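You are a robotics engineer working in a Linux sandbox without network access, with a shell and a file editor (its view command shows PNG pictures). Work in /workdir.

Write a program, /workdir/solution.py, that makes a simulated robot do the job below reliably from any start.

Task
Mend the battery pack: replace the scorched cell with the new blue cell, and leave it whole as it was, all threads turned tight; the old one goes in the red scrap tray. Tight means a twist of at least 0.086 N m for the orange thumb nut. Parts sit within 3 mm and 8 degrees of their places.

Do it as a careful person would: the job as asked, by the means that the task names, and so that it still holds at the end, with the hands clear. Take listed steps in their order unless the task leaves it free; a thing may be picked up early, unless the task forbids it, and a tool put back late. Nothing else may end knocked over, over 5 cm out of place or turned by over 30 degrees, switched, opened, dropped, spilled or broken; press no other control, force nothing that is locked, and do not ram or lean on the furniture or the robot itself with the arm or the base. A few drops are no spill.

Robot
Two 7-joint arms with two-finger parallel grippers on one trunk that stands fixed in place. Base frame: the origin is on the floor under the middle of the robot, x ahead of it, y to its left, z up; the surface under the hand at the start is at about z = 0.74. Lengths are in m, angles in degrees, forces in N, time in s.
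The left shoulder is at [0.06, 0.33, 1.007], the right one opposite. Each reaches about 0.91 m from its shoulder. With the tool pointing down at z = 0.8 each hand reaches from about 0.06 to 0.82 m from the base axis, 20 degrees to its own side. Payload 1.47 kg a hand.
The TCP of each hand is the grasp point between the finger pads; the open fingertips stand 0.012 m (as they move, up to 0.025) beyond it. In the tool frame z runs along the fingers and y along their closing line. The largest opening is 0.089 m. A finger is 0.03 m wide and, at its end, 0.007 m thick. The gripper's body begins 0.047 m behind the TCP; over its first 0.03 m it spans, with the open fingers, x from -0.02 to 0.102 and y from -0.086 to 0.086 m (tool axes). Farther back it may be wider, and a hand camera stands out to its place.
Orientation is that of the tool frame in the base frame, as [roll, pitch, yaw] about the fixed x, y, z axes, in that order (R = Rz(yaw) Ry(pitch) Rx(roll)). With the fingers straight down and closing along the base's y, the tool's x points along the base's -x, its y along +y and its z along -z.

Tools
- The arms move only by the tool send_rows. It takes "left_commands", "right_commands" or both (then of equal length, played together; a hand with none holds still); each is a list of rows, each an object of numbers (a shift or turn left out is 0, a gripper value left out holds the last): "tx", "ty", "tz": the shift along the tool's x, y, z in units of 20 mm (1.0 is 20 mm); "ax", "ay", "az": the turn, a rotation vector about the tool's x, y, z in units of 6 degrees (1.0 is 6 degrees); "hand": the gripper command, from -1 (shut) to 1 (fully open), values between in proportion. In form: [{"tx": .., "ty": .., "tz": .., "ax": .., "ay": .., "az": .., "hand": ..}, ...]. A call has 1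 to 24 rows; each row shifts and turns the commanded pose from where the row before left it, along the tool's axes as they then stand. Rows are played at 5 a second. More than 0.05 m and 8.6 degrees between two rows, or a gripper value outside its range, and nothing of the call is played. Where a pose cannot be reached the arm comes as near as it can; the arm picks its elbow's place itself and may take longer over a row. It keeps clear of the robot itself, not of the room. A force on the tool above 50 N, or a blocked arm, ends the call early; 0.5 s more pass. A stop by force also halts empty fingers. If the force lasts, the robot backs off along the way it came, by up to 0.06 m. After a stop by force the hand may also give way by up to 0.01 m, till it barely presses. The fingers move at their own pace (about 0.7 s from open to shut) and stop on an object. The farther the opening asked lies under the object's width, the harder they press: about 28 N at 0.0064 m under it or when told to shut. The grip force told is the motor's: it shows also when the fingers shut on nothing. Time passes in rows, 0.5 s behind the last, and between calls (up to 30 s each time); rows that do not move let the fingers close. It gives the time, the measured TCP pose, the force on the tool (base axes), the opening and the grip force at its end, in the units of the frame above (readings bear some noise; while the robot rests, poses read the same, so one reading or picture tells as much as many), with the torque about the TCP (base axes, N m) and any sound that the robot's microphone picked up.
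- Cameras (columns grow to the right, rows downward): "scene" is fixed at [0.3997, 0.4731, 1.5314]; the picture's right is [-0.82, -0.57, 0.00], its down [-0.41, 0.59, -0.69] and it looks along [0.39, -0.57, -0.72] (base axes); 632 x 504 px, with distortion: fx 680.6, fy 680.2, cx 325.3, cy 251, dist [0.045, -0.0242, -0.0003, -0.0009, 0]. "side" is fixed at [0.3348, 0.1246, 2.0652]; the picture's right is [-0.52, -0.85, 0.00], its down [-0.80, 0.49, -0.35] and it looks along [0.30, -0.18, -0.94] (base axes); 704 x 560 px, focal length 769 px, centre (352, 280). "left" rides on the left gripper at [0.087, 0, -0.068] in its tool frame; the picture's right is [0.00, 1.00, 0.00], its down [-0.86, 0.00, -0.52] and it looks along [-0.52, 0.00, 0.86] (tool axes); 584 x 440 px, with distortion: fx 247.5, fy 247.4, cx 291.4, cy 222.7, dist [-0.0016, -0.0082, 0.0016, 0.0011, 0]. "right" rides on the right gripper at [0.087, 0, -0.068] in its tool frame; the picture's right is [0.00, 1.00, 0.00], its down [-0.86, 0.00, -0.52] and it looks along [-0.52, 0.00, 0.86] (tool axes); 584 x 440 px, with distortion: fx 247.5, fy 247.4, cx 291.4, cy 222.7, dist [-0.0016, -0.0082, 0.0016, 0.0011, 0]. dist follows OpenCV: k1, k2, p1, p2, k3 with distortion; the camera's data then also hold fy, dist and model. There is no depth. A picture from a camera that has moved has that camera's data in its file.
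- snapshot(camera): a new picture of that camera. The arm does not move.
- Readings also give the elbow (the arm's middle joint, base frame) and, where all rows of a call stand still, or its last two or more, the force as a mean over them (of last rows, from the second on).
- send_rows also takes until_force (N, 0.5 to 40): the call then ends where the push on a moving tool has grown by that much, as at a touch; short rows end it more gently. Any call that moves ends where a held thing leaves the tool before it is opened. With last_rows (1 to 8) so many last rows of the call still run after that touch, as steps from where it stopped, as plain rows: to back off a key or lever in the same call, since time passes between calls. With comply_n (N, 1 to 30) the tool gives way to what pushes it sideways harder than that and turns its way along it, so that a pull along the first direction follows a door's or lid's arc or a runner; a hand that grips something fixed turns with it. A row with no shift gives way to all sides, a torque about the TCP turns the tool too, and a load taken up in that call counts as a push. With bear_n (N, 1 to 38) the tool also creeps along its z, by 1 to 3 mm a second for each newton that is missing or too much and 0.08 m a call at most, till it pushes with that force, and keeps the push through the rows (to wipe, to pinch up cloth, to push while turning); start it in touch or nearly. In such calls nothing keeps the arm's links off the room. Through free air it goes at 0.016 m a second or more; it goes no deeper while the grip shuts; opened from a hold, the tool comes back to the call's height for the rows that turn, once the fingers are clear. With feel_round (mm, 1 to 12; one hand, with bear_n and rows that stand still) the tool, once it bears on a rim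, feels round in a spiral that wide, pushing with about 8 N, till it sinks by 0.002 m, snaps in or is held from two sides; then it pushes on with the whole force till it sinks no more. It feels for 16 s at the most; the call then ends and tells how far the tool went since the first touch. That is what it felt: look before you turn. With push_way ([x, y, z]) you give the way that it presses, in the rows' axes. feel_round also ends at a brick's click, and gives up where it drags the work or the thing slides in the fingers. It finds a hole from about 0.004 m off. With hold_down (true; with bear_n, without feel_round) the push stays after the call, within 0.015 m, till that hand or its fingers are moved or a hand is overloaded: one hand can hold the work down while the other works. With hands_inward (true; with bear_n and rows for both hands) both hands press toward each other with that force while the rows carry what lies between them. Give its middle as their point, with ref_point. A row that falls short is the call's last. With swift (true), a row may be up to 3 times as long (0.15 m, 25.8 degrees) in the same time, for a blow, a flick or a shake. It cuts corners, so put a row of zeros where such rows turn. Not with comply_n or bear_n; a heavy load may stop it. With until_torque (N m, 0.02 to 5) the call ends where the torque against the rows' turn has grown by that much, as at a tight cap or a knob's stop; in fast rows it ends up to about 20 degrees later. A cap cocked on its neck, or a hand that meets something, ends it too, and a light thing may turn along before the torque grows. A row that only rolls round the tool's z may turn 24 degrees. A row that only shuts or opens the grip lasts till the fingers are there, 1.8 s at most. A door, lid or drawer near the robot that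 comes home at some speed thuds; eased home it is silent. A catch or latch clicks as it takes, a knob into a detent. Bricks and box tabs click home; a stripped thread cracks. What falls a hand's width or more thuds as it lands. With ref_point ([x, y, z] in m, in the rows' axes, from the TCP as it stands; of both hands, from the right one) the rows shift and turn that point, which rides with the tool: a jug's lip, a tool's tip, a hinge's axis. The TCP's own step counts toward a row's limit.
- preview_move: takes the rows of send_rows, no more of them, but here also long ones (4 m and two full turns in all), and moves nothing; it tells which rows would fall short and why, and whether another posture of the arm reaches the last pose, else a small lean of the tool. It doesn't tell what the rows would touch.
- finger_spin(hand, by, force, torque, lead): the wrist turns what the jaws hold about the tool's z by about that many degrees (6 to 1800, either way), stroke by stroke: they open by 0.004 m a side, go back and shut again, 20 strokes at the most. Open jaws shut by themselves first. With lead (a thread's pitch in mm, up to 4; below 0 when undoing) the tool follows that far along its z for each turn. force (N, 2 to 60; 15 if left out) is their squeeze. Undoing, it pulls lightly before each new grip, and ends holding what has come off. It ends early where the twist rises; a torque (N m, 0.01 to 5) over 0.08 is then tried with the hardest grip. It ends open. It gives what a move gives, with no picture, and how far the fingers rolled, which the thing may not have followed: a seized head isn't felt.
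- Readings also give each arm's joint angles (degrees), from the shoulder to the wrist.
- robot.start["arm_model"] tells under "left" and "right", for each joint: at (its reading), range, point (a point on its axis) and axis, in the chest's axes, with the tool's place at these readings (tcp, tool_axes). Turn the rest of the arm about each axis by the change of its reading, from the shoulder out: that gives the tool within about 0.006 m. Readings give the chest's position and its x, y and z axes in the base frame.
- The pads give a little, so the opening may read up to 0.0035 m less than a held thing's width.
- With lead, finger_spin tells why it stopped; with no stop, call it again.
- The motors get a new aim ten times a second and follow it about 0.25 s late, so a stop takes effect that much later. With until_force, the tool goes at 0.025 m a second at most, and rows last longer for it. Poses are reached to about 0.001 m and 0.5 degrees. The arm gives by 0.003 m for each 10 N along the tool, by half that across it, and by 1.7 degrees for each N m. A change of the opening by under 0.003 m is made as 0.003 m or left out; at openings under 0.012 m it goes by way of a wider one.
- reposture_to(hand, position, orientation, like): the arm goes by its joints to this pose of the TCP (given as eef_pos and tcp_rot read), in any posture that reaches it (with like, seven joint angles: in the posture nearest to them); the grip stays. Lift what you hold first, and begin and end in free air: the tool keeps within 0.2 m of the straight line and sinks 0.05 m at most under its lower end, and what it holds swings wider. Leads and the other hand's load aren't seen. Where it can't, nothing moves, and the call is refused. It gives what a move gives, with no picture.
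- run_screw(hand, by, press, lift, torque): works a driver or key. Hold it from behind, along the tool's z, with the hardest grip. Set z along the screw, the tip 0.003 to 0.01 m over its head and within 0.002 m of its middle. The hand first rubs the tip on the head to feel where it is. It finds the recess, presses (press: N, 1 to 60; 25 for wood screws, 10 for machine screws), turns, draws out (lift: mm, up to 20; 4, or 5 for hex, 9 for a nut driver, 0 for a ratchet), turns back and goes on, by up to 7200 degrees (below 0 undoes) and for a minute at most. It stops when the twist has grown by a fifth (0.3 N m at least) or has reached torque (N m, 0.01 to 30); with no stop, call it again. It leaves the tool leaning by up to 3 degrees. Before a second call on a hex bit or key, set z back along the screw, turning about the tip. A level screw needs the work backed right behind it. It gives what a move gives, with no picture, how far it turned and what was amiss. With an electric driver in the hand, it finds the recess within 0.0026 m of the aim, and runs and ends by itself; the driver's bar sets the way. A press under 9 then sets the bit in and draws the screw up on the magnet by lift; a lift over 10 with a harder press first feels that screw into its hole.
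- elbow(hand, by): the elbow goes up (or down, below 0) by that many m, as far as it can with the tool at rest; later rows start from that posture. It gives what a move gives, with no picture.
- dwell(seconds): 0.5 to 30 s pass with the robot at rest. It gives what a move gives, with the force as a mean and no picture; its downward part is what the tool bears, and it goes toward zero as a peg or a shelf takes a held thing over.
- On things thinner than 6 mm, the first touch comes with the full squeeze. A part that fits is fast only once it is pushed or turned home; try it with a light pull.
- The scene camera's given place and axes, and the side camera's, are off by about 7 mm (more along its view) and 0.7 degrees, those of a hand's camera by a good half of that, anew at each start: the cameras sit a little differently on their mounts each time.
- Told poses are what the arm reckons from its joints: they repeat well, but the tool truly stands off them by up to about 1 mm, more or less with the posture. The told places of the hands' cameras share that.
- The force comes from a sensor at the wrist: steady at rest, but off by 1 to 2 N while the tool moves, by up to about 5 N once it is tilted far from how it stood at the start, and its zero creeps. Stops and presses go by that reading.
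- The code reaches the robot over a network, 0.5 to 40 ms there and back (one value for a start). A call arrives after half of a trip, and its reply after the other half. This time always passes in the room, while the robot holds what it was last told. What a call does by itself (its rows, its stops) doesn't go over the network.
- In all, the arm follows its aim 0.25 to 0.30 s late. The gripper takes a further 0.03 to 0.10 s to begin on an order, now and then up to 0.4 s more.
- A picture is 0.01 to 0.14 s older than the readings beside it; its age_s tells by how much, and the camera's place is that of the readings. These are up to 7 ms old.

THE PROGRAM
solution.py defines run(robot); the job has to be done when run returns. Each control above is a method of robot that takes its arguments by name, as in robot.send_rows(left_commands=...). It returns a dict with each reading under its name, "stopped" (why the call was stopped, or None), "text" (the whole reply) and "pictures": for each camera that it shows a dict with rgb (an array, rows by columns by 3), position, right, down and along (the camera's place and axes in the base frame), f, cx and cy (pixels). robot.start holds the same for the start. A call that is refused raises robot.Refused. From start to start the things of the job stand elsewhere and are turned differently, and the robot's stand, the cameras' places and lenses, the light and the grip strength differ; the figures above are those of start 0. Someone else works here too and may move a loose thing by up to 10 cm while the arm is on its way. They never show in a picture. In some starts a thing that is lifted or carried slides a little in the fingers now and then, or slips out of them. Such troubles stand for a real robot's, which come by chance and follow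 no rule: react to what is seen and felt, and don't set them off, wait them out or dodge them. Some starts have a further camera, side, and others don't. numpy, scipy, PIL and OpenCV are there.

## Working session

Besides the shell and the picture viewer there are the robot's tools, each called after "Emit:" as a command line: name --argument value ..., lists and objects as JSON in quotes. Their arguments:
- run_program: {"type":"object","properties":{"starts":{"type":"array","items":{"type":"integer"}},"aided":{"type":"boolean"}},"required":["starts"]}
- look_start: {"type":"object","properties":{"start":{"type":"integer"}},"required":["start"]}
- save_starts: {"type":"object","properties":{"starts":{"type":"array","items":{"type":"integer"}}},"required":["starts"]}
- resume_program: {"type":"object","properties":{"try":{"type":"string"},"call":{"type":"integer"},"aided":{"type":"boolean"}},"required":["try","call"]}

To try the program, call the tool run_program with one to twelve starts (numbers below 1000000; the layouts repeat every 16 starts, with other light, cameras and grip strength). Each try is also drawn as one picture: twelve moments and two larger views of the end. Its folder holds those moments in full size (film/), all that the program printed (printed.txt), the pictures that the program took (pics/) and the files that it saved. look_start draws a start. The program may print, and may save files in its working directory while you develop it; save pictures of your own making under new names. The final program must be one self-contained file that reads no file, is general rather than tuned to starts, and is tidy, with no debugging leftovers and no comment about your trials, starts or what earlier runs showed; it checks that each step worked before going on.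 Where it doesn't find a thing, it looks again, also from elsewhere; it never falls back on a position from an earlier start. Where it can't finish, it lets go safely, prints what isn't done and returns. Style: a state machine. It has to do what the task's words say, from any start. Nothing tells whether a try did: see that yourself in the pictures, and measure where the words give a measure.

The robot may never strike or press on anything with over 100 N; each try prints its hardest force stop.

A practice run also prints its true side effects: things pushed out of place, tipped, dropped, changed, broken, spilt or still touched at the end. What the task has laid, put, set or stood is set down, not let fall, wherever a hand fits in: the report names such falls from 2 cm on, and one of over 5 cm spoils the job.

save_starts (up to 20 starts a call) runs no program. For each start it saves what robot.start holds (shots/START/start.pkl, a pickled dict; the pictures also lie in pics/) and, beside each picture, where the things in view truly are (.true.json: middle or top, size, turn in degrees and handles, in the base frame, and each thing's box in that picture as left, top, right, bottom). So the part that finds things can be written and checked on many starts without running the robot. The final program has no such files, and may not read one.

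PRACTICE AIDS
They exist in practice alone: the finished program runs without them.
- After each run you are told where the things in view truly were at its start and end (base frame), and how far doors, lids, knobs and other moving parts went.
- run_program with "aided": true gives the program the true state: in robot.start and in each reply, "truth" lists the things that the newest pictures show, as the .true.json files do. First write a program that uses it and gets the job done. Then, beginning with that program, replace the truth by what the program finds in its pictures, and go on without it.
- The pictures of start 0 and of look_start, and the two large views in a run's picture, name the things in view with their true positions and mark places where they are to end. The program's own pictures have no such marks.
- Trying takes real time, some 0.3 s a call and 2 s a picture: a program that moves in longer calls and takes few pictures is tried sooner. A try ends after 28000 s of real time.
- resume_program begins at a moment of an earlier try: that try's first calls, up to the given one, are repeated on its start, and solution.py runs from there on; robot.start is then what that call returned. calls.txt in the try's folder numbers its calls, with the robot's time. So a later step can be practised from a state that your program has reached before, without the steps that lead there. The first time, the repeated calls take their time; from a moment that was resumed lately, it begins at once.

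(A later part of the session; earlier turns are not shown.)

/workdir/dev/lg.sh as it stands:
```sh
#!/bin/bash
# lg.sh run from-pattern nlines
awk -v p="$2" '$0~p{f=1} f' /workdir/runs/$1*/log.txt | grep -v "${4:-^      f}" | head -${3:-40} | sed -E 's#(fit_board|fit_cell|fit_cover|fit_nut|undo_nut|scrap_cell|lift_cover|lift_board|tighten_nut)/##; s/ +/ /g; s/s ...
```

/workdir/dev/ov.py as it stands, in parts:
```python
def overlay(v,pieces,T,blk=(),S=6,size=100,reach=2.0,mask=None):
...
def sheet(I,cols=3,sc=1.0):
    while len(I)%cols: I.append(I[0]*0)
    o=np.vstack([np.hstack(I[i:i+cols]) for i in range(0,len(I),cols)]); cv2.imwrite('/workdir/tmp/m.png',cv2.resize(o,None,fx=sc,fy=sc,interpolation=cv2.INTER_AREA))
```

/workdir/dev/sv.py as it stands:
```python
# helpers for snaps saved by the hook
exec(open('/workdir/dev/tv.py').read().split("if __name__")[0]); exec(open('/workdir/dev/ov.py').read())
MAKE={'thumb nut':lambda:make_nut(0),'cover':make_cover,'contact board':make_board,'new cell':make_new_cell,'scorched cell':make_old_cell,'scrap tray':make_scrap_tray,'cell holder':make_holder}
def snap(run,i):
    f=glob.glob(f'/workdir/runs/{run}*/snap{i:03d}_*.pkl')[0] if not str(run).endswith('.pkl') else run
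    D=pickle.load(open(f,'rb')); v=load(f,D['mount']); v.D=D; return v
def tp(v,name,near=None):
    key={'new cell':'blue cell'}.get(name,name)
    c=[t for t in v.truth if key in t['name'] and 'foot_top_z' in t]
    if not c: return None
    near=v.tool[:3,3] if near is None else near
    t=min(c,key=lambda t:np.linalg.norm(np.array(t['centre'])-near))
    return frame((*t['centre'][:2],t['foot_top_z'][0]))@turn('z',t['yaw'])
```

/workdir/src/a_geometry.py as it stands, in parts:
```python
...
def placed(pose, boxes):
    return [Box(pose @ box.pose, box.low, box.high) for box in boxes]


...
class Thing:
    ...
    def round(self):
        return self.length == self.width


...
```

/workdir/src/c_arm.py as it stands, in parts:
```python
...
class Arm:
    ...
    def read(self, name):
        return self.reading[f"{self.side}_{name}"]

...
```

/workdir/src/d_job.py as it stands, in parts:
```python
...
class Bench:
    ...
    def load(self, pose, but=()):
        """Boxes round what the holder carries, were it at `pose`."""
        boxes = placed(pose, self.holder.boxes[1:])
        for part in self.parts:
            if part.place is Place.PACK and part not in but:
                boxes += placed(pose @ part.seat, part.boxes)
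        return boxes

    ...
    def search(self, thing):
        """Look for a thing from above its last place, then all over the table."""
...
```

```bash
cd /workdir && dev/lg.sh 020_start7 lift_board 40; cat > dev/held.py <<'E'
import sys,re,glob
for d in sorted(glob.glob('/workdir/runs/%s*'%sys.argv[1])):
    out=[];last=None;t=0
    for l in open(d+'/log.txt'):
        m=re.match(r'#\d+ t(\d+)',l)
        if m: t=m.group(1)
        m=re.search(r'HELD (.*) true-believed \(tool axes\) \[(.*)\] tilt (\d+)',l)
        if m:
            v=[float(x) for x in m.group(2).split()]
            if max(map(abs,v))>1.6 or int(m.group(3))>1: out.append('%s@%s(%.1f,%.1f,%.1f)%s'%(m.group(1).split()[-1],t,*v,'T'+m.group(3) if int(m.group(3))>1 else ''))
        if 'slipped' in l: out.append('SLIP:%s@%s'%(l.split()[-6],t))
    print(d.split('/')[-1],' '.join(out)[:int(sys.argv[2]) if len(sys.argv)>2 else 600])
E
python dev/held.py 020 900
```

```text
#219 t356 r lift_off/take/reach_for/fingers n1 [0.368, -0.2563, 0.8599] [-179.8, 0.4, 155.2] F[-0.4, -0.2, -0.1] Mz0.0 w0.046 g0.1 q=0,-21,14,156,6,43,-146
#220 t357 r lift_off/take/reach_for/close_in/travel/move n3 [0.3682, -0.256, 0.8997] [-179.8, 0.4, 155.2] err [ 0.2 0.3 -0.3] F[-0.2, -0.2, -0.2] Mz-0.01 w0.046 g0.1 q=0,-26,13,153,6,52,-147
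#221 t360 r lift_off/take/reach_for/close_in/travel/move n10 [0.4413, -0.059, 0.9193] [179.8, 0.1, 90.7] err [-0.07 0.15 -0.7 ] F[-0.1, 0.0, -0.1] Mz-0.01 w0.046 g0.0 q=0,3,35,122,-2,55,-53
#222 SNAP 31 lift_off/take/reach_for/close_in/look
 fit cell holder 1 sup 1.00 vis 0.61 [516.5 -57.9 740. ] yaw -89.4 TRUE-ERR [0.46 1.12 0.5 ] yaw 0.6 tilt 0
#223 t361 r lift_off/take/reach_for/close_in/travel/move n4 [0.5171, -0.0586, 0.8996] [-179.6, -0.1, 90.3] err [ 0.64 -0.72 -0.4 ] F[-0.4, -0.1, 0.0] Mz-0.01 w0.046 g0.1 q=0,18,34,108,-12,57,-51
#224 t362 r lift_off/take/reach_for/close_in/travel/move n2 [0.5167, -0.0577, 0.8959] [179.7, 0.2, 90.8] err [ 0.24 0.18 -0.1 ] F[-0.4, 0.1, -0.1] Mz-0.01 w0.046 g0.1 q=0,18,34,108,-13,56,-50
#225 SNAP 32 lift_off/take/reach_for/close_in/look
 fit cell holder 2 sup 1.00 vis 0.92 [516.5 -58.2 740. ] yaw -89.5 TRUE-ERR [0.51 0.82 0.49] yaw 0.5 tilt 0
#226 t363 r lift_off/take/reach_for/move n2 [0.5165, -0.0582, 0.8879] [180.0, -0.3, 90.3] err [-0.01 -0.02 -0.09] F[-0.1, 0.0, -0.1] Mz-0.01 w0.046 g0.1 q=0,19,34,109,-12,54,-50
#227 t366 r lift_off/take/reach_for/feel n11 [0.5163, -0.0584, 0.8484] [-179.6, -0.1, 90.9] err [-0.21 -0.22 0.41] F[-0.2, 0.2, -0.2] Mz-0.01 w0.046 g0.2 {'until_force': 4.0} q=0,23,32,111,-15,50,-49
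#228 t367 r lift_off/take/grip/fingers n1 [0.5163, -0.0583, 0.8482] [-179.8, 0.3, 90.8] F[-0.3, -0.1, 0.0] Mz-0.01 w0.026 g28.5 q=0,23,32,111,-16,50,-48
#229 t370 r lift_off/take/feel n10 [0.5163, -0.0577, 0.8834] [-179.8, 0.2, 90.8] err [ 0. 0.6 -0.8] F[0.0, -0.1, -0.3] Mz-0.01 w0.026 g28.3 {'until_force': 6.0} q=0,20,33,109,-13,54,-50
#230 SNAP 33 lift_off/take/look
 HELD contact board true-believed (tool axes) [-0.45 -0.21 0.19] tilt 0 yaw 0.8
 grasp contact board change [ 0.11 -0.04 0.28] [ 0.01 -0.87 -0.06] now [ 0.37 -0.04 27.49] TRUE-ERR [ 0.16 0.64 -0.09] yaw 0.9 tilt 0
#231 t371 r lift_off/park/travel/move n2 [0.516, -0.0567, 0.903] [-180.0, 0.6, 90.8] err [-0.3 1. 0.73] F[-0.5, 0.3, -0.7] Mz0.0 w0.026 g27.5 q=0,18,34,107,-12,57,-50
#232 t373 r lift_off/park/travel/move n10 [0.3534, -0.0646, 0.9017] [-179.7, -0.8, 154.7] err [ 0.76 -0.45 -0.57] F[-0.6, 0.1, -0.5] Mz-0.02 w0.026 g27.6 q=0,-11,40,137,10,52,-120
#233 SNAP 34 lift_off/park/look
 HELD contact board true-believed (tool axes) [-0.53 -0.36 -0.78] tilt 1 yaw 0.8
 grasp contact board change [ 0.23 0.02 -0.47] [ 0.04 0.09 -0.03] now [ 0.6 -0.02 27.01] TRUE-ERR [-0.52 0.67 -0.3 ] yaw 0.8 tilt 1
#234 t374 r lift_off/park/set_down/travel/move n2 [0.3534, -0.0646, 0.9016] [179.9, -0.5, 154.6] err [ 0.61 -0.33 -0.07] F[-0.4, 0.1, -0.6] Mz-0.01 w0.026 g27.6 q=0,-12,40,138,10,51,-121
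#235 t376 r lift_off/park/set_down/travel/move n5 [0.3526, -0.0642, 0.8019] [-179.8, -0.1, 155.2] err [-0.19 0.07 -0.11] F[-0.4, 0.2, -0.6] Mz-0.01 w0.026 g28.0 q=0,4,42,143,-6,32,-108
#236 t378 r lift_off/park/set_down/move n4 [0.3522, -0.0649, 0.7782] [-180.0, -0.6, 155.1] err [-0.59 -0.63 -0.81] F[-0.4, 0.2, -0.4] Mz-0.01 w0.026 g27.9 q=0,9,39,144,-11,29,-104
#237 t379 r lift_off/park/set_down/lower/feel n6 [0.3529, -0.064, 0.7682] [-180.0, -0.5, 155.1] err [0.11 0.27 4.19] F[0.0, 0.1, 0.4] Mz-0.01 w0.026 g28.2 {'until_force': 3.0} STOP6 the force on the tool changed by as mu
#238 t380 r lift_off/park/set_down/let_go/fingers n1 [0.3528, -0.064, 0.7682] [-180.0, -0.5, 155.1] F[-0.1, 0.2, 0.1] Mz-0.01 w0.046 g0.0 q=-1,12,41,143,-16,27,-100
#239 t381 r lift_off/park/set_down/let_go/move n3 [0.3527, -0.0645, 0.7917] [-180.0, -0.5, 155.1] err [-0.1 -0.5 0.5] F[-0.7, 0.0, 0.2] Mz-0.02 w0.046 g0.2 q=-4,7,45,144,-9,31,-106
#240 SNAP 35 lift_off/park/look
 fit contact board 1 sup 0.99 vis 1.00 [352.8 -64.2 740. ] yaw -24.7 TRUE-ERR [-0.2 0.79 0.01] yaw 0.3 tilt 0
#241 t383 r inspect_cells/cell_tops/travel/move n6 [0.3532, -0.0648, 0.9] [-180.0, -0.5, 155.1] err [ 0.5 -0.3 0. ] F[-0.3, 0.0, -0.2] Mz-0.01 w0.046 g0.1 q=-3,-12,44,138,11,51,-122
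#242 t385 r inspect_cells/cell_tops/travel/move n8 [0.5167, -0.0587, 0.9189] [-180.0, 0.0, 155.1] err [ 0.2 -0.52 -1.1 ] F[-0.5, 0.1, -0.3] Mz0.0 w0.046 g0.0 q=-6,18,41,106,-13,59,-114
#243 t386 r inspect_cells/cell_tops/fingers n1 [0.5166, -0.0588, 0.9191] [-180.0, 0.0, 155.1] F[-0.4, 0.1, -0.1] Mz-0.01 w0.0888 g0.2 q=-6,18,41,107,-13,59,-114
#244 SNAP 36 inspect_cells/cell_tops/look
 fit cell holder 1 sup 1.00 vis 0.61 [516.4 -58.6 740. ] yaw -89.3 TRUE-ERR [0.41 0.37 0.5 ] yaw 0.7 tilt 0
#245 t388 r take/reach_for/fingers n1 [0.5166, -0.0587, 0.9191] [-180.0, 0.0, 155.1] F[-0.4, 0.1, -0.1] Mz-0.01 w0.0404 g0.1 q=-6,18,41,107,-13,59,-114
#246 t390 r take/reach_for/close_in/travel/move n10 [0.4411, -0.059, 0.9207] [180.0, 0.1, 90.6] err [-0.32 0.52 0.7 ] F[-0.2, 0.4, 0.1] Mz0.0 w0.0404 g0.0 q=-1,3,37,121,-2,55,-53
#247 SNAP 37 take/reach_for/close_in/look
 fit cell holder 1 sup 1.00 vis 0.62 [516.1 -57.8 740. ] yaw -89.3 TRUE-ERR [0.13 1.15 0.51] yaw 0.7 tilt 0
#248 t392 r take/reach_for/close_in/travel/move n4 [0.5166, -0.0807, 0.8999] [-180.0, 0.1, 90.7] err [ 0.18 0.15 -0.1 ] F[-0.4, 0.2, -0.1] Mz-0.01 w0.0404 g0.0 q=-2,16,33,111,-10,55,-54
#249 t393 r take/reach_for/close_in/travel/move n2 [0.5168, -0.081, 0.8954] [-180.0, 0.1, 90.6] err [ 0.38 -0.15 -0.61] F[-0.3, 0.1, -0.2] Mz-0.01 w0.0404 g0.0 q=-2,16,33,111,-11,55,-54
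020_start11 cell@462(0.4,0.6,0.2)T10 cell@465(0.4,0.1,2.2)
020_start13 nut@192(-1.8,0.1,-0.5)
020_start3 cell@449(0.4,-0.0,0.7)T10 board@496(0.3,-0.6,2.6) cover@594(0.1,0.1,5.2) cover@597(-0.1,-0.3,5.3) cover@600(-0.2,-0.4,5.8) cover@606(0.4,0.2,5.8) cover@616(0.5,-0.2,4.9) cover@618(-0.1,-0.4,5.7) cover@620(0.1,0.3,11.5) cover@624(-0.0,-0.2,10.5) cover@630(-0.1,0.3,11.6) cover@640(-0.4,-0.2,11.2) cover@642(-0.6,-0.1,10.7) cover@645(0.3,-0.2,10.5) cover@648(0.2,-0.3,11.4) cover@654(-0.1,0.8,11.0) cover@662(-0.2,0.1,15.2) cover@665(0.0,0.1,20.5) cover@701(0.0,-0.6,4.2) cover@706(-0.3,0.5,4.1) cover@716(0.6,-0.3,3.8) cover@718(0.2,-0.2,3.7) cover@721(0.4,-0.2,3.0) cover@724(-0.2,-0.7,3.5) cover@730(0.3,-0.1,3.6) cover@740(0.6,-0.0,3.2) cover@742(-0.1,-0.1,3.5) cover@745(0.1,0.3,4.1) cover@749(-0.1,-0.5,3.2) cover@755(-0.1,-0.2,3.7) cover@764(0.1,-0.4,3.4) cover@767(0.3,-0.4,3.2) cover@770(0.0,-0.4,4.1) cover@773(-0.1,0.1,3.4) cover@779(-0.6,-0.3,4.0) cover@787(0.1,0.3,3.3) cover@790(0.4,-0.2,
020_start6 nut@191(-2.3,0.3,-0.1) cover@566(1.3,0.1,4.6) cover@574(0.5,0.8,4.5) cover@577(-0.8,0.5,4.3) cover@579(-0.0,0.9,4.1) cover@583(-0.1,-0.4,3.9) cover@588(0.8,-0.1,3.9) cover@598(-0.1,0.4,5.1) cover@600(-0.1,0.5,4.0) cover@602(-0.2,0.8,4.2) cover@606(-0.2,-0.5,4.2) cover@611(0.8,0.4,3.7) cover@621(0.4,0.7,4.7) cover@624(0.0,0.3,4.5) cover@625(0.2,0.4,4.0) cover@629(-0.3,-0.7,3.8) cover@634(1.1,-0.1,3.9) cover@644(0.3,0.8,4.8) cover@647(-0.4,0.8,4.1) cover@649(0.1,0.3,4.1) cover@652(-0.8,0.0,4.4) cover@658(0.2,0.0,4.6) cover@667(0.1,0.6,4.6) cover@671(-0.8,0.5,4.9) cover@673(-0.5,0.3,10.4) cover@677(-1.0,-0.0,10.9) cover@682(0.8,0.3,11.2) cover@692(-0.1,0.7,11.2) cover@694(0.4,0.7,11.8) cover@746(0.1,1.0,6.0) cover@748(0.0,1.0,5.7) cover@750(0.3,0.9,5.5) cover@754(-0.2,0.1,5.7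) cover@760(0.9,-0.1,4.8) cover@769(0.5,0.9,15.0) cover@772(0.3,0.6,14.0) cover@774(-0.1,0.5,14.4) cover@777(-0.5,-0.
020_start7 
020_start9 board@496(-0.9,0.0,5.6) cover@641(-0.7,-0.8,4.3) cover@644(-0.9,-0.3,4.4) cover@647(-0.4,-0.9,3.8) cover@651(-0.9,0.5,3.9) cover@656(-0.0,0.1,8.4) cover@666(-0.9,-0.3,8.5) cover@668(-0.6,0.4,8.7) cover@817(-0.2,-0.2,7.6) cover@820(-0.2,0.2,7.2) cover@823(-0.4,-0.2,7.3) cover@826(-0.3,0.7,7.1) cover@832(-0.2,-0.2,6.7) cover@842(0.3,-0.0,7.9) cover@844(-0.2,0.2,7.6) cover@886(-0.3,-0.4,4.8) cover@895(0.1,-0.7,4.8) cover@898(-0.8,0.3,4.9) cover@902(-0.9,-0.5,4.3) cover@905(-0.9,0.2,3.9) cover@910(0.1,-0.0,4.0) cover@919(0.0,-0.1,4.6) cover@922(-0.4,-0.1,4.4) cover@925(-1.0,-0.6,3.9) cover@929(-0.5,0.1,4.2) cover@934(0.5,-0.4,4.8) cover@944(-0.3,-0.3,4.3) cover@947(-0.5,0.4,4.4) cover@950(-0.5,-0.6,4.8) cover@954(-0.2,0.4,4.5) cover@960(-0.3,-0.3,4.3) cover@968(-0.8,-0.1,11.6) cover@971(-0.7,0.6,11.0) cover@974(-0.1,0.1,11.5) cover@978(-0.2,-0.0,11.4) cover@983(0.1,-0.4,11.5) cover@993(-0.5,
```

```bash
cd /workdir && python - <<'E'
import pickle,numpy as np
for s in range(36):
    S=pickle.load(open(f'shots/{s}/start.pkl','rb'))
    print(s,[ (k,np.round(p['position'],2).tolist()) for k,p in S['pictures'].items() if k in('scene','side')], S['chest position'])
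E
grep -h "leant" runs/020_start1[13]/log.txt | head -0; cat > tmp/t.py <<'E'
exec(open('/workdir/dev/sv.py').read())
I=[]
for r,i,n in (('020_start13',20,'thumb nut'),('020_start11',53,'cell holder')):
    v=snap(r,i); t=MAKE[n](); T=tp(v,n,(v.tool@v.D['grasp'])[:3,3] if v.D['held']==n else None)
    I.append(overlay(v,t.pieces,T,mask=t.pieces[0].colour,blk=placed(v.tool@v.D['grasp'],MAKE[v.D['held']]().boxes) if n!=v.D['held'] else ()))
I.append(cv2.resize(v.raw[:,:,::-1],(600,600)))
sheet(I,3,0.9)
E
python tmp/t.py
```

```text
0 [('scene', [0.4, 0.47, 1.53]), ('side', [0.33, 0.12, 2.07])] [-0.0, -0.0002, 1.0069]
1 [('scene', [0.4, 0.51, 1.42]), ('side', [0.33, -0.11, 1.72])] [0.0001, 0.0, 1.007]
2 [('scene', [0.24, 0.66, 1.83]), ('side', [0.31, 0.06, 2.06])] [-0.0, -0.0001, 1.0068]
3 [('scene', [0.87, -0.55, 1.5]), ('side', [0.28, -0.05, 1.68])] [-0.0, -0.0, 1.007]
4 [('scene', [0.33, 0.61, 1.46]), ('side', [0.35, 0.02, 1.68])] [0.0001, 0.0002, 1.0069]
5 [('scene', [0.07, 0.88, 1.53]), ('side', [0.53, 0.03, 1.75])] [-0.0001, 0.0001, 1.0069]
6 [('scene', [0.35, -0.53, 1.56]), ('side', [0.14, 0.09, 2.02])] [-0.0003, 0.0002, 1.007]
7 [('scene', [0.24, 0.53, 1.42]), ('side', [0.34, -0.22, 1.73])] [-0.0001, 0.0, 1.0069]
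8 [('scene', [0.26, 0.66, 1.38]), ('side', [0.42, 0.11, 1.72])] [0.0001, 0.0, 1.007]
9 [('scene', [0.32, -0.61, 1.5]), ('side', [0.44, -0.06, 1.72])] [-0.0001, 0.0, 1.0069]
10 [('scene', [0.78, 0.31, 1.58]), ('side', [0.38, -0.21, 1.74])] [0.0001, -0.0002, 1.007]
11 [('scene', [0.24, 0.66, 1.37]), ('side', [0.42, 0.04, 1.73])] [-0.0001, 0.0001, 1.007]
12 [('scene', [0.38, 0.45, 1.43]), ('side', [0.36, -0.17, 1.69])] [0.0001, 0.0, 1.0068]
13 [('scene', [0.05, 0.76, 1.82]), ('side', [0.34, -0.11, 1.74])] [-0.0, 0.0001, 1.0071]
14 [('scene', [0.32, 0.63, 1.37]), ('side', [0.56, 0.06, 1.76])] [0.0, 0.0003, 1.0072]
15 [('scene', [0.42, -0.62, 1.56]), ('side', [0.39, 0.07, 1.7])] [0.0001, -0.0, 1.0069]
16 [('scene', [0.34, -0.52, 1.53]), ('side', [0.47, 0.15, 1.7])] [0.0001, -0.0, 1.0069]
17 [('scene', [0.56, 0.52, 1.46]), ('side', [0.24, -0.14, 1.7])] [-0.0, -0.0001, 1.0071]
18 [('scene', [0.23, 0.73, 1.76]), ('side', [0.64, 0.04, 1.75])] [-0.0001, 0.0, 1.0069]
19 [('scene', [0.39, 0.48, 1.39]), ('side', [0.35, -0.15, 1.68])] [0.0, -0.0001, 1.0068]
20 [('scene', [0.42, 0.7, 1.39]), ('side', [0.34, 0.01, 1.67])] [0.0001, -0.0, 1.0072]
21 [('scene', [0.4, -0.38, 1.6]), ('side', [0.33, -0.0, 2.07])] [0.0, -0.0001, 1.007]
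22 [('scene', [0.83, 0.5, 1.46]), ('side', [0.43, -0.11, 1.73])] [-0.0002, 0.0001, 1.0068]
23 [('scene', [0.27, 0.56, 1.39]), ('side', [0.5, -0.18, 1.75])] [0.0002, -0.0, 1.0069]
24 [('scene', [0.4, 0.58, 1.52]), ('side', [0.29, 0.01, 1.68])] [-0.0001, 0.0001, 1.007]
25 [('scene', [0.35, 0.35, 1.55]), ('side', [0.31, -0.24, 1.68])] [-0.0001, -0.0001, 1.007]
26 [('scene', [0.68, 0.35, 1.59]), ('side', [0.28, -0.22, 1.71])] [0.0001, -0.0002, 1.0071]
27 [('scene', [0.3, 0.58, 1.52]), ('side', [0.4, -0.12, 1.72])] [-0.0001, 0.0, 1.0071]
28 [('scene', [0.79, 0.31, 1.53]), ('side', [0.29, -0.55, 1.53])] [-0.0001, -0.0, 1.0071]
29 [('scene', [0.22, 0.74, 1.38]), ('side', [0.43, 0.16, 1.78])] [0.0, 0.0001, 1.007]
30 [('scene', [0.45, 0.48, 1.58]), ('side', [0.35, -0.23, 1.69])] [0.0, 0.0002, 1.0069]
31 [('scene', [0.45, 0.54, 1.45]), ('side', [0.34, -0.3, 1.7])] [-0.0001, -0.0, 1.007]
32 [('scene', [0.41, 0.63, 1.35]), ('side', [0.62, -0.17, 1.76])] [0.0001, -0.0, 1.007]
33 [('scene', [0.38, -0.6, 1.56]), ('side', [0.37, 0.05, 1.71])] [-0.0, -0.0001, 1.007]
34 [('scene', [0.43, 0.56, 1.5]), ('side', [0.44, -0.01, 1.74])] [0.0001, 0.0, 1.0068]
35 [('scene', [0.25, 0.48, 1.32]), ('side', [0.63, -0.13, 1.71])] [-0.0002, 0.0001, 1.007]
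```

View /workdir/tmp/m.png

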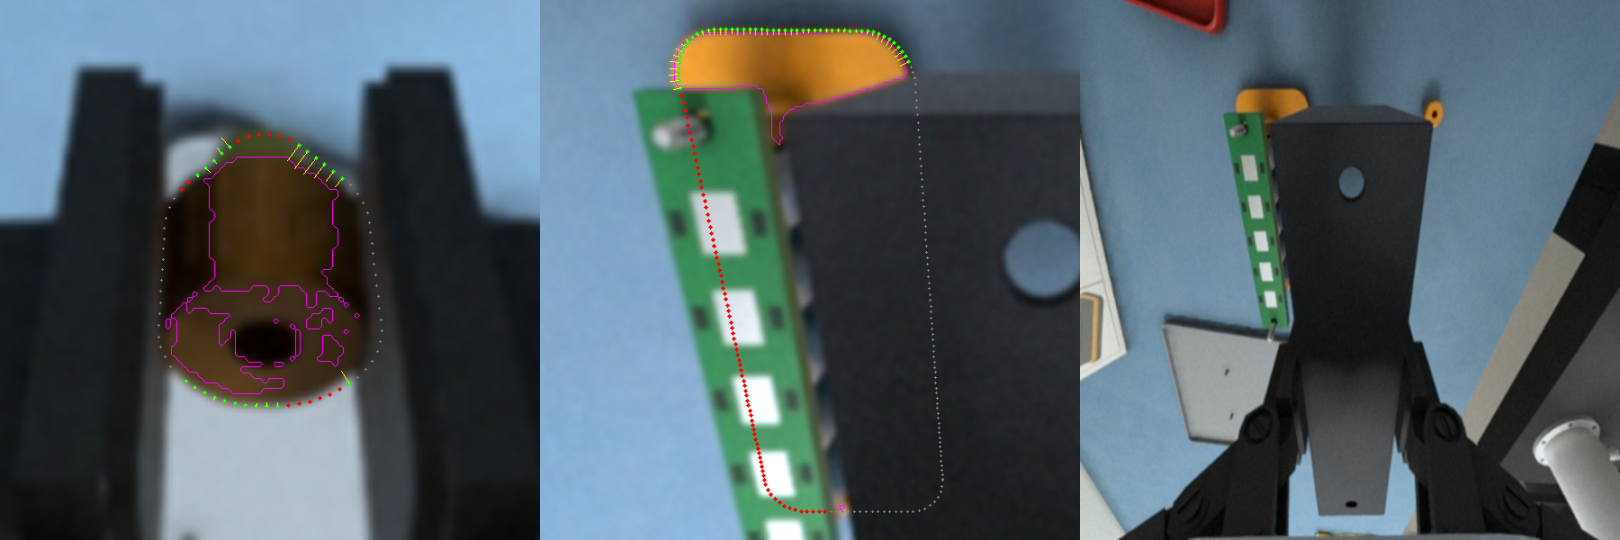

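View /workdir/runs/020_start13/film.png

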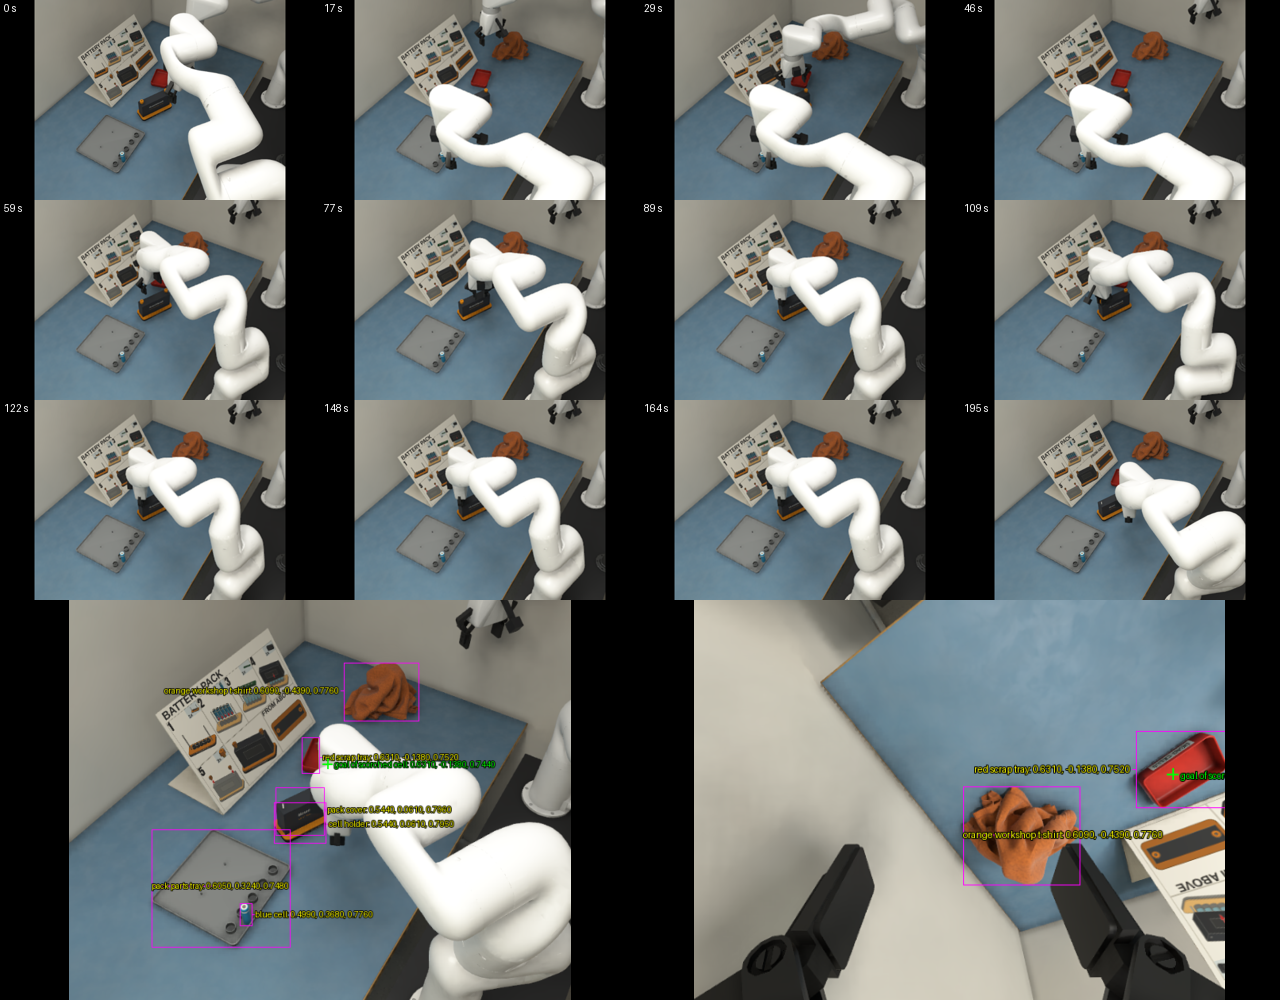

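```bash
cd /workdir && grep -h "roll" runs/020_start7/log.txt | head -4 | sed -E 's/F\[[^]]*\]//' | cut -c1-200; grep -h "leant" runs/020_start1[13]/log.txt | sed -E 's/F\[[^]]*\]//' | cut -c100-500; grep -l "leant" runs/*/log.txt; python - <<'E'
import pickle,numpy as np,json,glob
for s in range(16):
    S=pickle.load(open(f'shots/{s}/start.pkl','rb'))
    T=[t for f in glob.glob(f'shots/{s}/pics/*.true.json')+glob.glob(f'shots/{s}/*.true.json') for t in (lambda j:j if isinstance(j,list) else j.get('things',[]))(json.load(open(f)))]
    sh=[t for t in T if 'shirt' in t['name']]; lf=[t for t in T if 'leaflet' in t['name']]
    print(s,S['left_eef_pos'],S['right_eef_pos'],S['left_joint angles'][:3],S['right_joint angles'][:3],S['right_elbow'],sh[0].get('centre') if sh else None, (lf[0].get('centre'),lf[0].get('size')) if lf else None)
E
```

```text
#53 t84 l undo_nut/regrip/roll n2 [0.5152, 0.0084, 0.8663] [-179.9, -0.1, -150.4]   Mz0.0 w0.0336 g0.0  the right forearm leant on something, up to 20 N q=24,23,12,104,-5,53,-111
#56 t89 l undo_nut/roll n11 [0.5165, 0.0088, 0.8658] [-179.9, 0.1, 90.3]   Mz-0.01 w0.0172 g28.5  the right forearm leant on something, up to 18 N q=58,25,-26,103,13,54,116
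#58 t93 l undo_nut/regrip/roll n11 [0.5169, 0.0085, 0.866] [179.7, -0.1, -150.3]   Mz0.02 w0.0344 g0.1  the right forearm leant on something, up to 21 N q=24,23,12,103,-6,53,-111
#61 t98 l undo_nut/roll n11 [0.5164, 0.0091, 0.8668] [179.9, -0.1, 90.3]   Mz0.0 w0.0172 g27.5  the right forearm leant on something, up to 18 N q=58,25,-26,103,13,54,116
122.9]   Mz-0.01 w0.0888 g0.0  the right forearm leant on something, up to 20 N stops so far: 1 stopped in row 10 (right hand): the arm was blocked (forearm on someth q=44,-41,-39,129,-25,85,-108
0.1, 122.7]   Mz0.0 w0.0888 g0.0 {'hand': 'right', 'by': 0.3} the right forearm leant on something, up to 14 N stops so far: 1 q=-5,-29,-4,131,-2,78,-131
3.8]   Mz0.0 w0.0889 g0.1  the right forearm leant on something, up to 26 N stops so far: 1 stopped in row 7 (right hand): the arm was blocked (forearm on somethi q=49,-38,-38,131,-23,81,-73
runs/020_start11/log.txt
runs/020_start13/log.txt
runs/020_start7/log.txt
0 [0.4257, 0.1813, 1.056] [0.3568, -0.1616, 1.1343] [39.1, -17.1, -14.6] [65.1, -28.4, -25.1] [0.0388, -0.428, 1.2871] None None
1 [0.3841, 0.0788, 1.0542] [0.4192, -0.2785, 1.0359] [46.9, -13.6, -8.0] [84.2, -48.6, -53.2] [0.082, -0.5318, 1.2239] None None
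2 [0.4087, 0.2176, 1.0512] [0.4427, -0.1362, 1.0553] [83.2, -38.2, -48.3] [60.2, -11.5, -30.1] [0.0759, -0.3551, 1.303] None None
3 [0.4365, 0.1532, 1.0341] [0.4093, -0.2161, 1.0416] [83.3, -20.3, -50.2] [78.7, -35.3, -46.6] [0.07, -0.475, 1.267] None None
4 [0.3912, 0.2468, 1.0518] [0.558, -0.0679, 1.0315] [73.6, -40.9, -42.8] [3.5, 19.1, 30.0] [0.1971, -0.2949, 1.269] [0.609, -0.389, 0.776] ([0.86, 0.136, 0.873], [0.42, 0.193, 0.265])
5 [0.3408, 0.1929, 1.1116] [0.4368, -0.153, 1.0707] [67.9, -37.1, -27.6] [72.3, -16.8, -40.5] [0.0781, -0.3839, 1.2991] None None
6 [0.4639, 0.2132, 1.0357] [0.4226, -0.1882, 1.0619] [73.0, -18.7, -49.6] [82.1, -29.1, -47.8] [0.0829, -0.4461, 1.28] None None
7 [0.4413, 0.1401, 1.0581] [0.3975, -0.2373, 1.0447] [62.4, -12.5, -32.1] [75.8, -39.6, -44.5] [0.0569, -0.4919, 1.2568] None None
8 [0.3991, 0.2345, 1.1086] [0.3867, -0.0632, 1.1168] [53.7, -27.9, -28.0] [36.5, -10.2, 2.4] [0.0591, -0.3281, 1.3052] None None
9 [0.4527, 0.0962, 1.035] [0.4119, -0.2108, 1.079] [27.4, -4.3, 3.3] [79.2, -33.0, -44.8] [0.0721, -0.463, 1.273] None None
10 [0.4445, 0.1293, 1.061] [0.404, -0.2258, 1.0572] [53.3, -9.8, -23.5] [77.1, -36.7, -44.6] [0.064, -0.48, 1.264] None None
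11 [0.4106, 0.2137, 1.0832] [0.4465, -0.1218, 1.0525] [84.8, -36.8, -47.4] [45.1, -8.2, -15.5] [0.0759, -0.3341, 1.304] None None
12 [0.3833, 0.0794, 1.1223] [0.4564, -0.3283, 1.0459] [37.5, -12.4, 0.2] [64.2, -29.0, -51.4] [0.0479, -0.4499, 1.2789] [0.609, -0.588, 0.776] None
13 [0.3394, 0.195, 1.1336] [0.4498, -0.1086, 1.0415] [60.2, -34.2, -22.4] [31.4, -6.0, -1.7] [0.079, -0.3198, 1.3041] None ([0.828, -0.046, 0.873], [0.42, 0.193, 0.265])
14 [0.4365, 0.1537, 1.0337] [0.4075, -0.2193, 1.089] [83.4, -20.5, -50.3] [78.7, -34.6, -43.9] [0.0701, -0.4701, 1.2698] None None
15 [0.3782, 0.1019, 1.0922] [0.3921, -0.2456, 1.0774] [44.3, -16.8, -7.2] [75.6, -40.6, -42.2] [0.0539, -0.4949, 1.255] None None
```

```bash
cd /workdir && grep -n "leant" runs/020_start7/log.txt | sed -E 's/F\[[^]]*\]//' | cut -c1-230 | (head -3; echo; tail -3); grep -c leant runs/020_start7/log.txt; grep " r " runs/020_start7/log.txt | head -16 | sed -E 's/F\[[^]]*\]//' | cut -c1-250; ls runs/020_start7/film | head -20
```

```text
30:#27 t41 r calibrate/calibrate/use/stand_by/travel/move n13 [0.3594, -0.4383, 1.0625] [-179.6, -0.1, 150.0]   Mz-0.01 w0.0888 g0.1  the right forearm leant on something, up to 24 N q=75,-74,-45,124,-48,114,-114
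31:#28 t43 l calibrate/calibrate/travel/lift_elbow n0 [0.3591, 0.44, 1.0595] [-179.8, -0.1, -149.8]   Mz-0.01 w0.0888 g0.0 {'hand': 'left', 'by': 0.3} the right forearm leant on something, up to 25 N q=-3,-32,-12,130,-6,81,-163
32:#29 t48 l calibrate/calibrate/travel/move n23 [0.5014, -0.0646, 0.968] [180.0, 0.1, -158.0] err [-0.62 -0.25 -2.  ]  Mz0.01 w0.0888 g0.0  the right forearm leant on something, up to 22 N q=26,25,20,84,-9,71,-110

141:#120 t200 l undo_nut/reach_for/use/stand_by/travel/move n18 [0.3586, 0.4394, 1.059] [-179.8, 0.1, -149.9] err [-1.4 -0.6 -1. ]  Mz-0.01 w0.0344 g0.0  the right forearm leant on something, up to 16 N q=30,-41,-35,129,-22,86,-14
142:#121 t202 r undo_nut/reach_for/fingers n1 [0.3604, -0.4377, 1.0615] [-179.5, -0.2, 149.9]   Mz0.0 w0.0336 g0.1  the right forearm leant on something, up to 11 N q=75,-73,-45,124,-48,114,-114
143:#122 t204 r undo_nut/reach_for/close_in/travel/lift_elbow n0 [0.3606, -0.438, 1.0617] [-179.5, -0.2, 150.0]   Mz-0.01 w0.0336 g0.1 {'hand': 'right', 'by': 0.3} the right forearm leant on something, up to 7 N q=5,-33,-18,129,-1
85
#1 t2 r survey/use/stand_by/travel/lift_elbow n0 [0.3974, -0.2371, 1.0448] [-180.0, 0.1, 180.0]   Mz-0.01 w0.0888 g0.0 {'hand': 'right', 'by': 0.3}  q=34,-26,-15,128,-7,77,-157
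#2 t4 r survey/use/stand_by/travel/move n10 [0.3598, -0.4402, 1.0602] [-179.9, -0.1, 150.3] err [-0.2 -0.2  0.2]  Mz0.0 w0.0888 g0.1   q=16,-36,-27,129,-15,83,-153
#8 t14 r survey/travel/move n12 [0.4013, -0.1802, 1.04] [179.8, 0.0, 159.8] err [ 1.3 -0.2  0. ]  Mz0.0 w0.0888 g0.1   q=31,-21,-6,125,-2,75,-133
#10 t17 r survey/travel/move n9 [0.5799, -0.1403, 1.0403] [-179.8, 0.1, 159.9] err [-0.1 -0.3  0.3]  Mz-0.02 w0.0888 g0.0   q=28,15,-9,86,2,79,-141
#12 t20 r calibrate/calibrate/travel/move n7 [0.5034, -0.0519, 0.9702] [179.7, 0.0, 158.1] err [-0.3  -0.02  0.2 ]  Mz0.0 w0.0888 g0.1   q=36,10,-4,104,1,65,-126
#14 t22 r calibrate/calibrate/travel/move n8 [0.5128, -0.0437, 0.9104] [-179.9, 0.0, 109.2] err [ 0.15 -0.36  0.4 ]  Mz0.0 w0.0888 g0.0   q=39,15,-7,106,2,57,-78
#16 t24 r calibrate/calibrate/travel/move n8 [0.525, -0.0448, 0.9405] [-180.0, -0.2, 60.6] err [ 0.04 -0.38  0.5 ]  Mz-0.01 w0.0888 g0.0   q=42,15,-12,101,3,62,-31
#18 t26 r calibrate/calibrate/travel/move n8 [0.532, -0.0545, 0.9109] [179.9, 0.3, 12.2] err [-0.28 -0.12  0.9 ]  Mz0.0 w0.0888 g0.1   q=47,18,-19,103,7,59,13
#20 t28 r calibrate/calibrate/travel/move n8 [0.5297, -0.066, 0.9403] [179.9, -0.1, -36.9] err [0.06 0.45 0.3 ]  Mz-0.01 w0.0888 g0.1   q=52,15,-25,103,7,62,61
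#22 t30 r calibrate/calibrate/travel/move n8 [0.5191, -0.073, 0.9097] [179.9, 0.0, -85.1] err [ 0.27 -0.55 -0.3 ]  Mz-0.01 w0.0888 g0.0   q=60,16,-33,109,10,57,106
#24 t33 r calibrate/calibrate/travel/move n8 [0.5072, -0.0685, 0.9305] [-179.9, 0.4, -134.2] err [ 0.01 -0.21  0.5 ]  Mz-0.01 w0.0888 g0.1   q=66,13,-39,109,9,59,157
#26 t38 r calibrate/calibrate/use/stand_by/travel/move n24 [0.4097, -0.3156, 1.0179] [-179.7, 0.4, 55.1] err [ 49.7 124.4 -42.1]  Mz-0.01 w0.0888 g0.0   q=69,-44,-50,130,-32,83,-21
#27 t41 r calibrate/calibrate/use/stand_by/travel/move n13 [0.3594, -0.4383, 1.0625] [-179.6, -0.1, 150.0]   Mz-0.01 w0.0888 g0.1  the right forearm leant on something, up to 24 N q=75,-74,-45,124,-48,114,-114
#121 t202 r undo_nut/reach_for/fingers n1 [0.3604, -0.4377, 1.0615] [-179.5, -0.2, 149.9]   Mz0.0 w0.0336 g0.1  the right forearm leant on something, up to 11 N q=75,-73,-45,124,-48,114,-114
#122 t204 r undo_nut/reach_for/close_in/travel/lift_elbow n0 [0.3606, -0.438, 1.0617] [-179.5, -0.2, 150.0]   Mz-0.01 w0.0336 g0.1 {'hand': 'right', 'by': 0.3} the right forearm leant on something, up to 7 N q=5,-33,-18,129,-10,82,-158
#123 t208 r undo_nut/reach_for/close_in/travel/move n18 [0.4394, -0.0571, 0.9204] [-179.8, 0.0, 88.7] err [-0.57  0.11  0.4 ]  Mz-0.01 w0.0336 g0.0   q=15,2,20,121,-1,55,-52
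00_0s.png
01_24s.png
02_55s.png
03_80s.png
04_106s.png
05_136s.png
06_170s.png
07_221s.png
08_277s.png
09_346s.png
10_428s.png
11_504s.png
```

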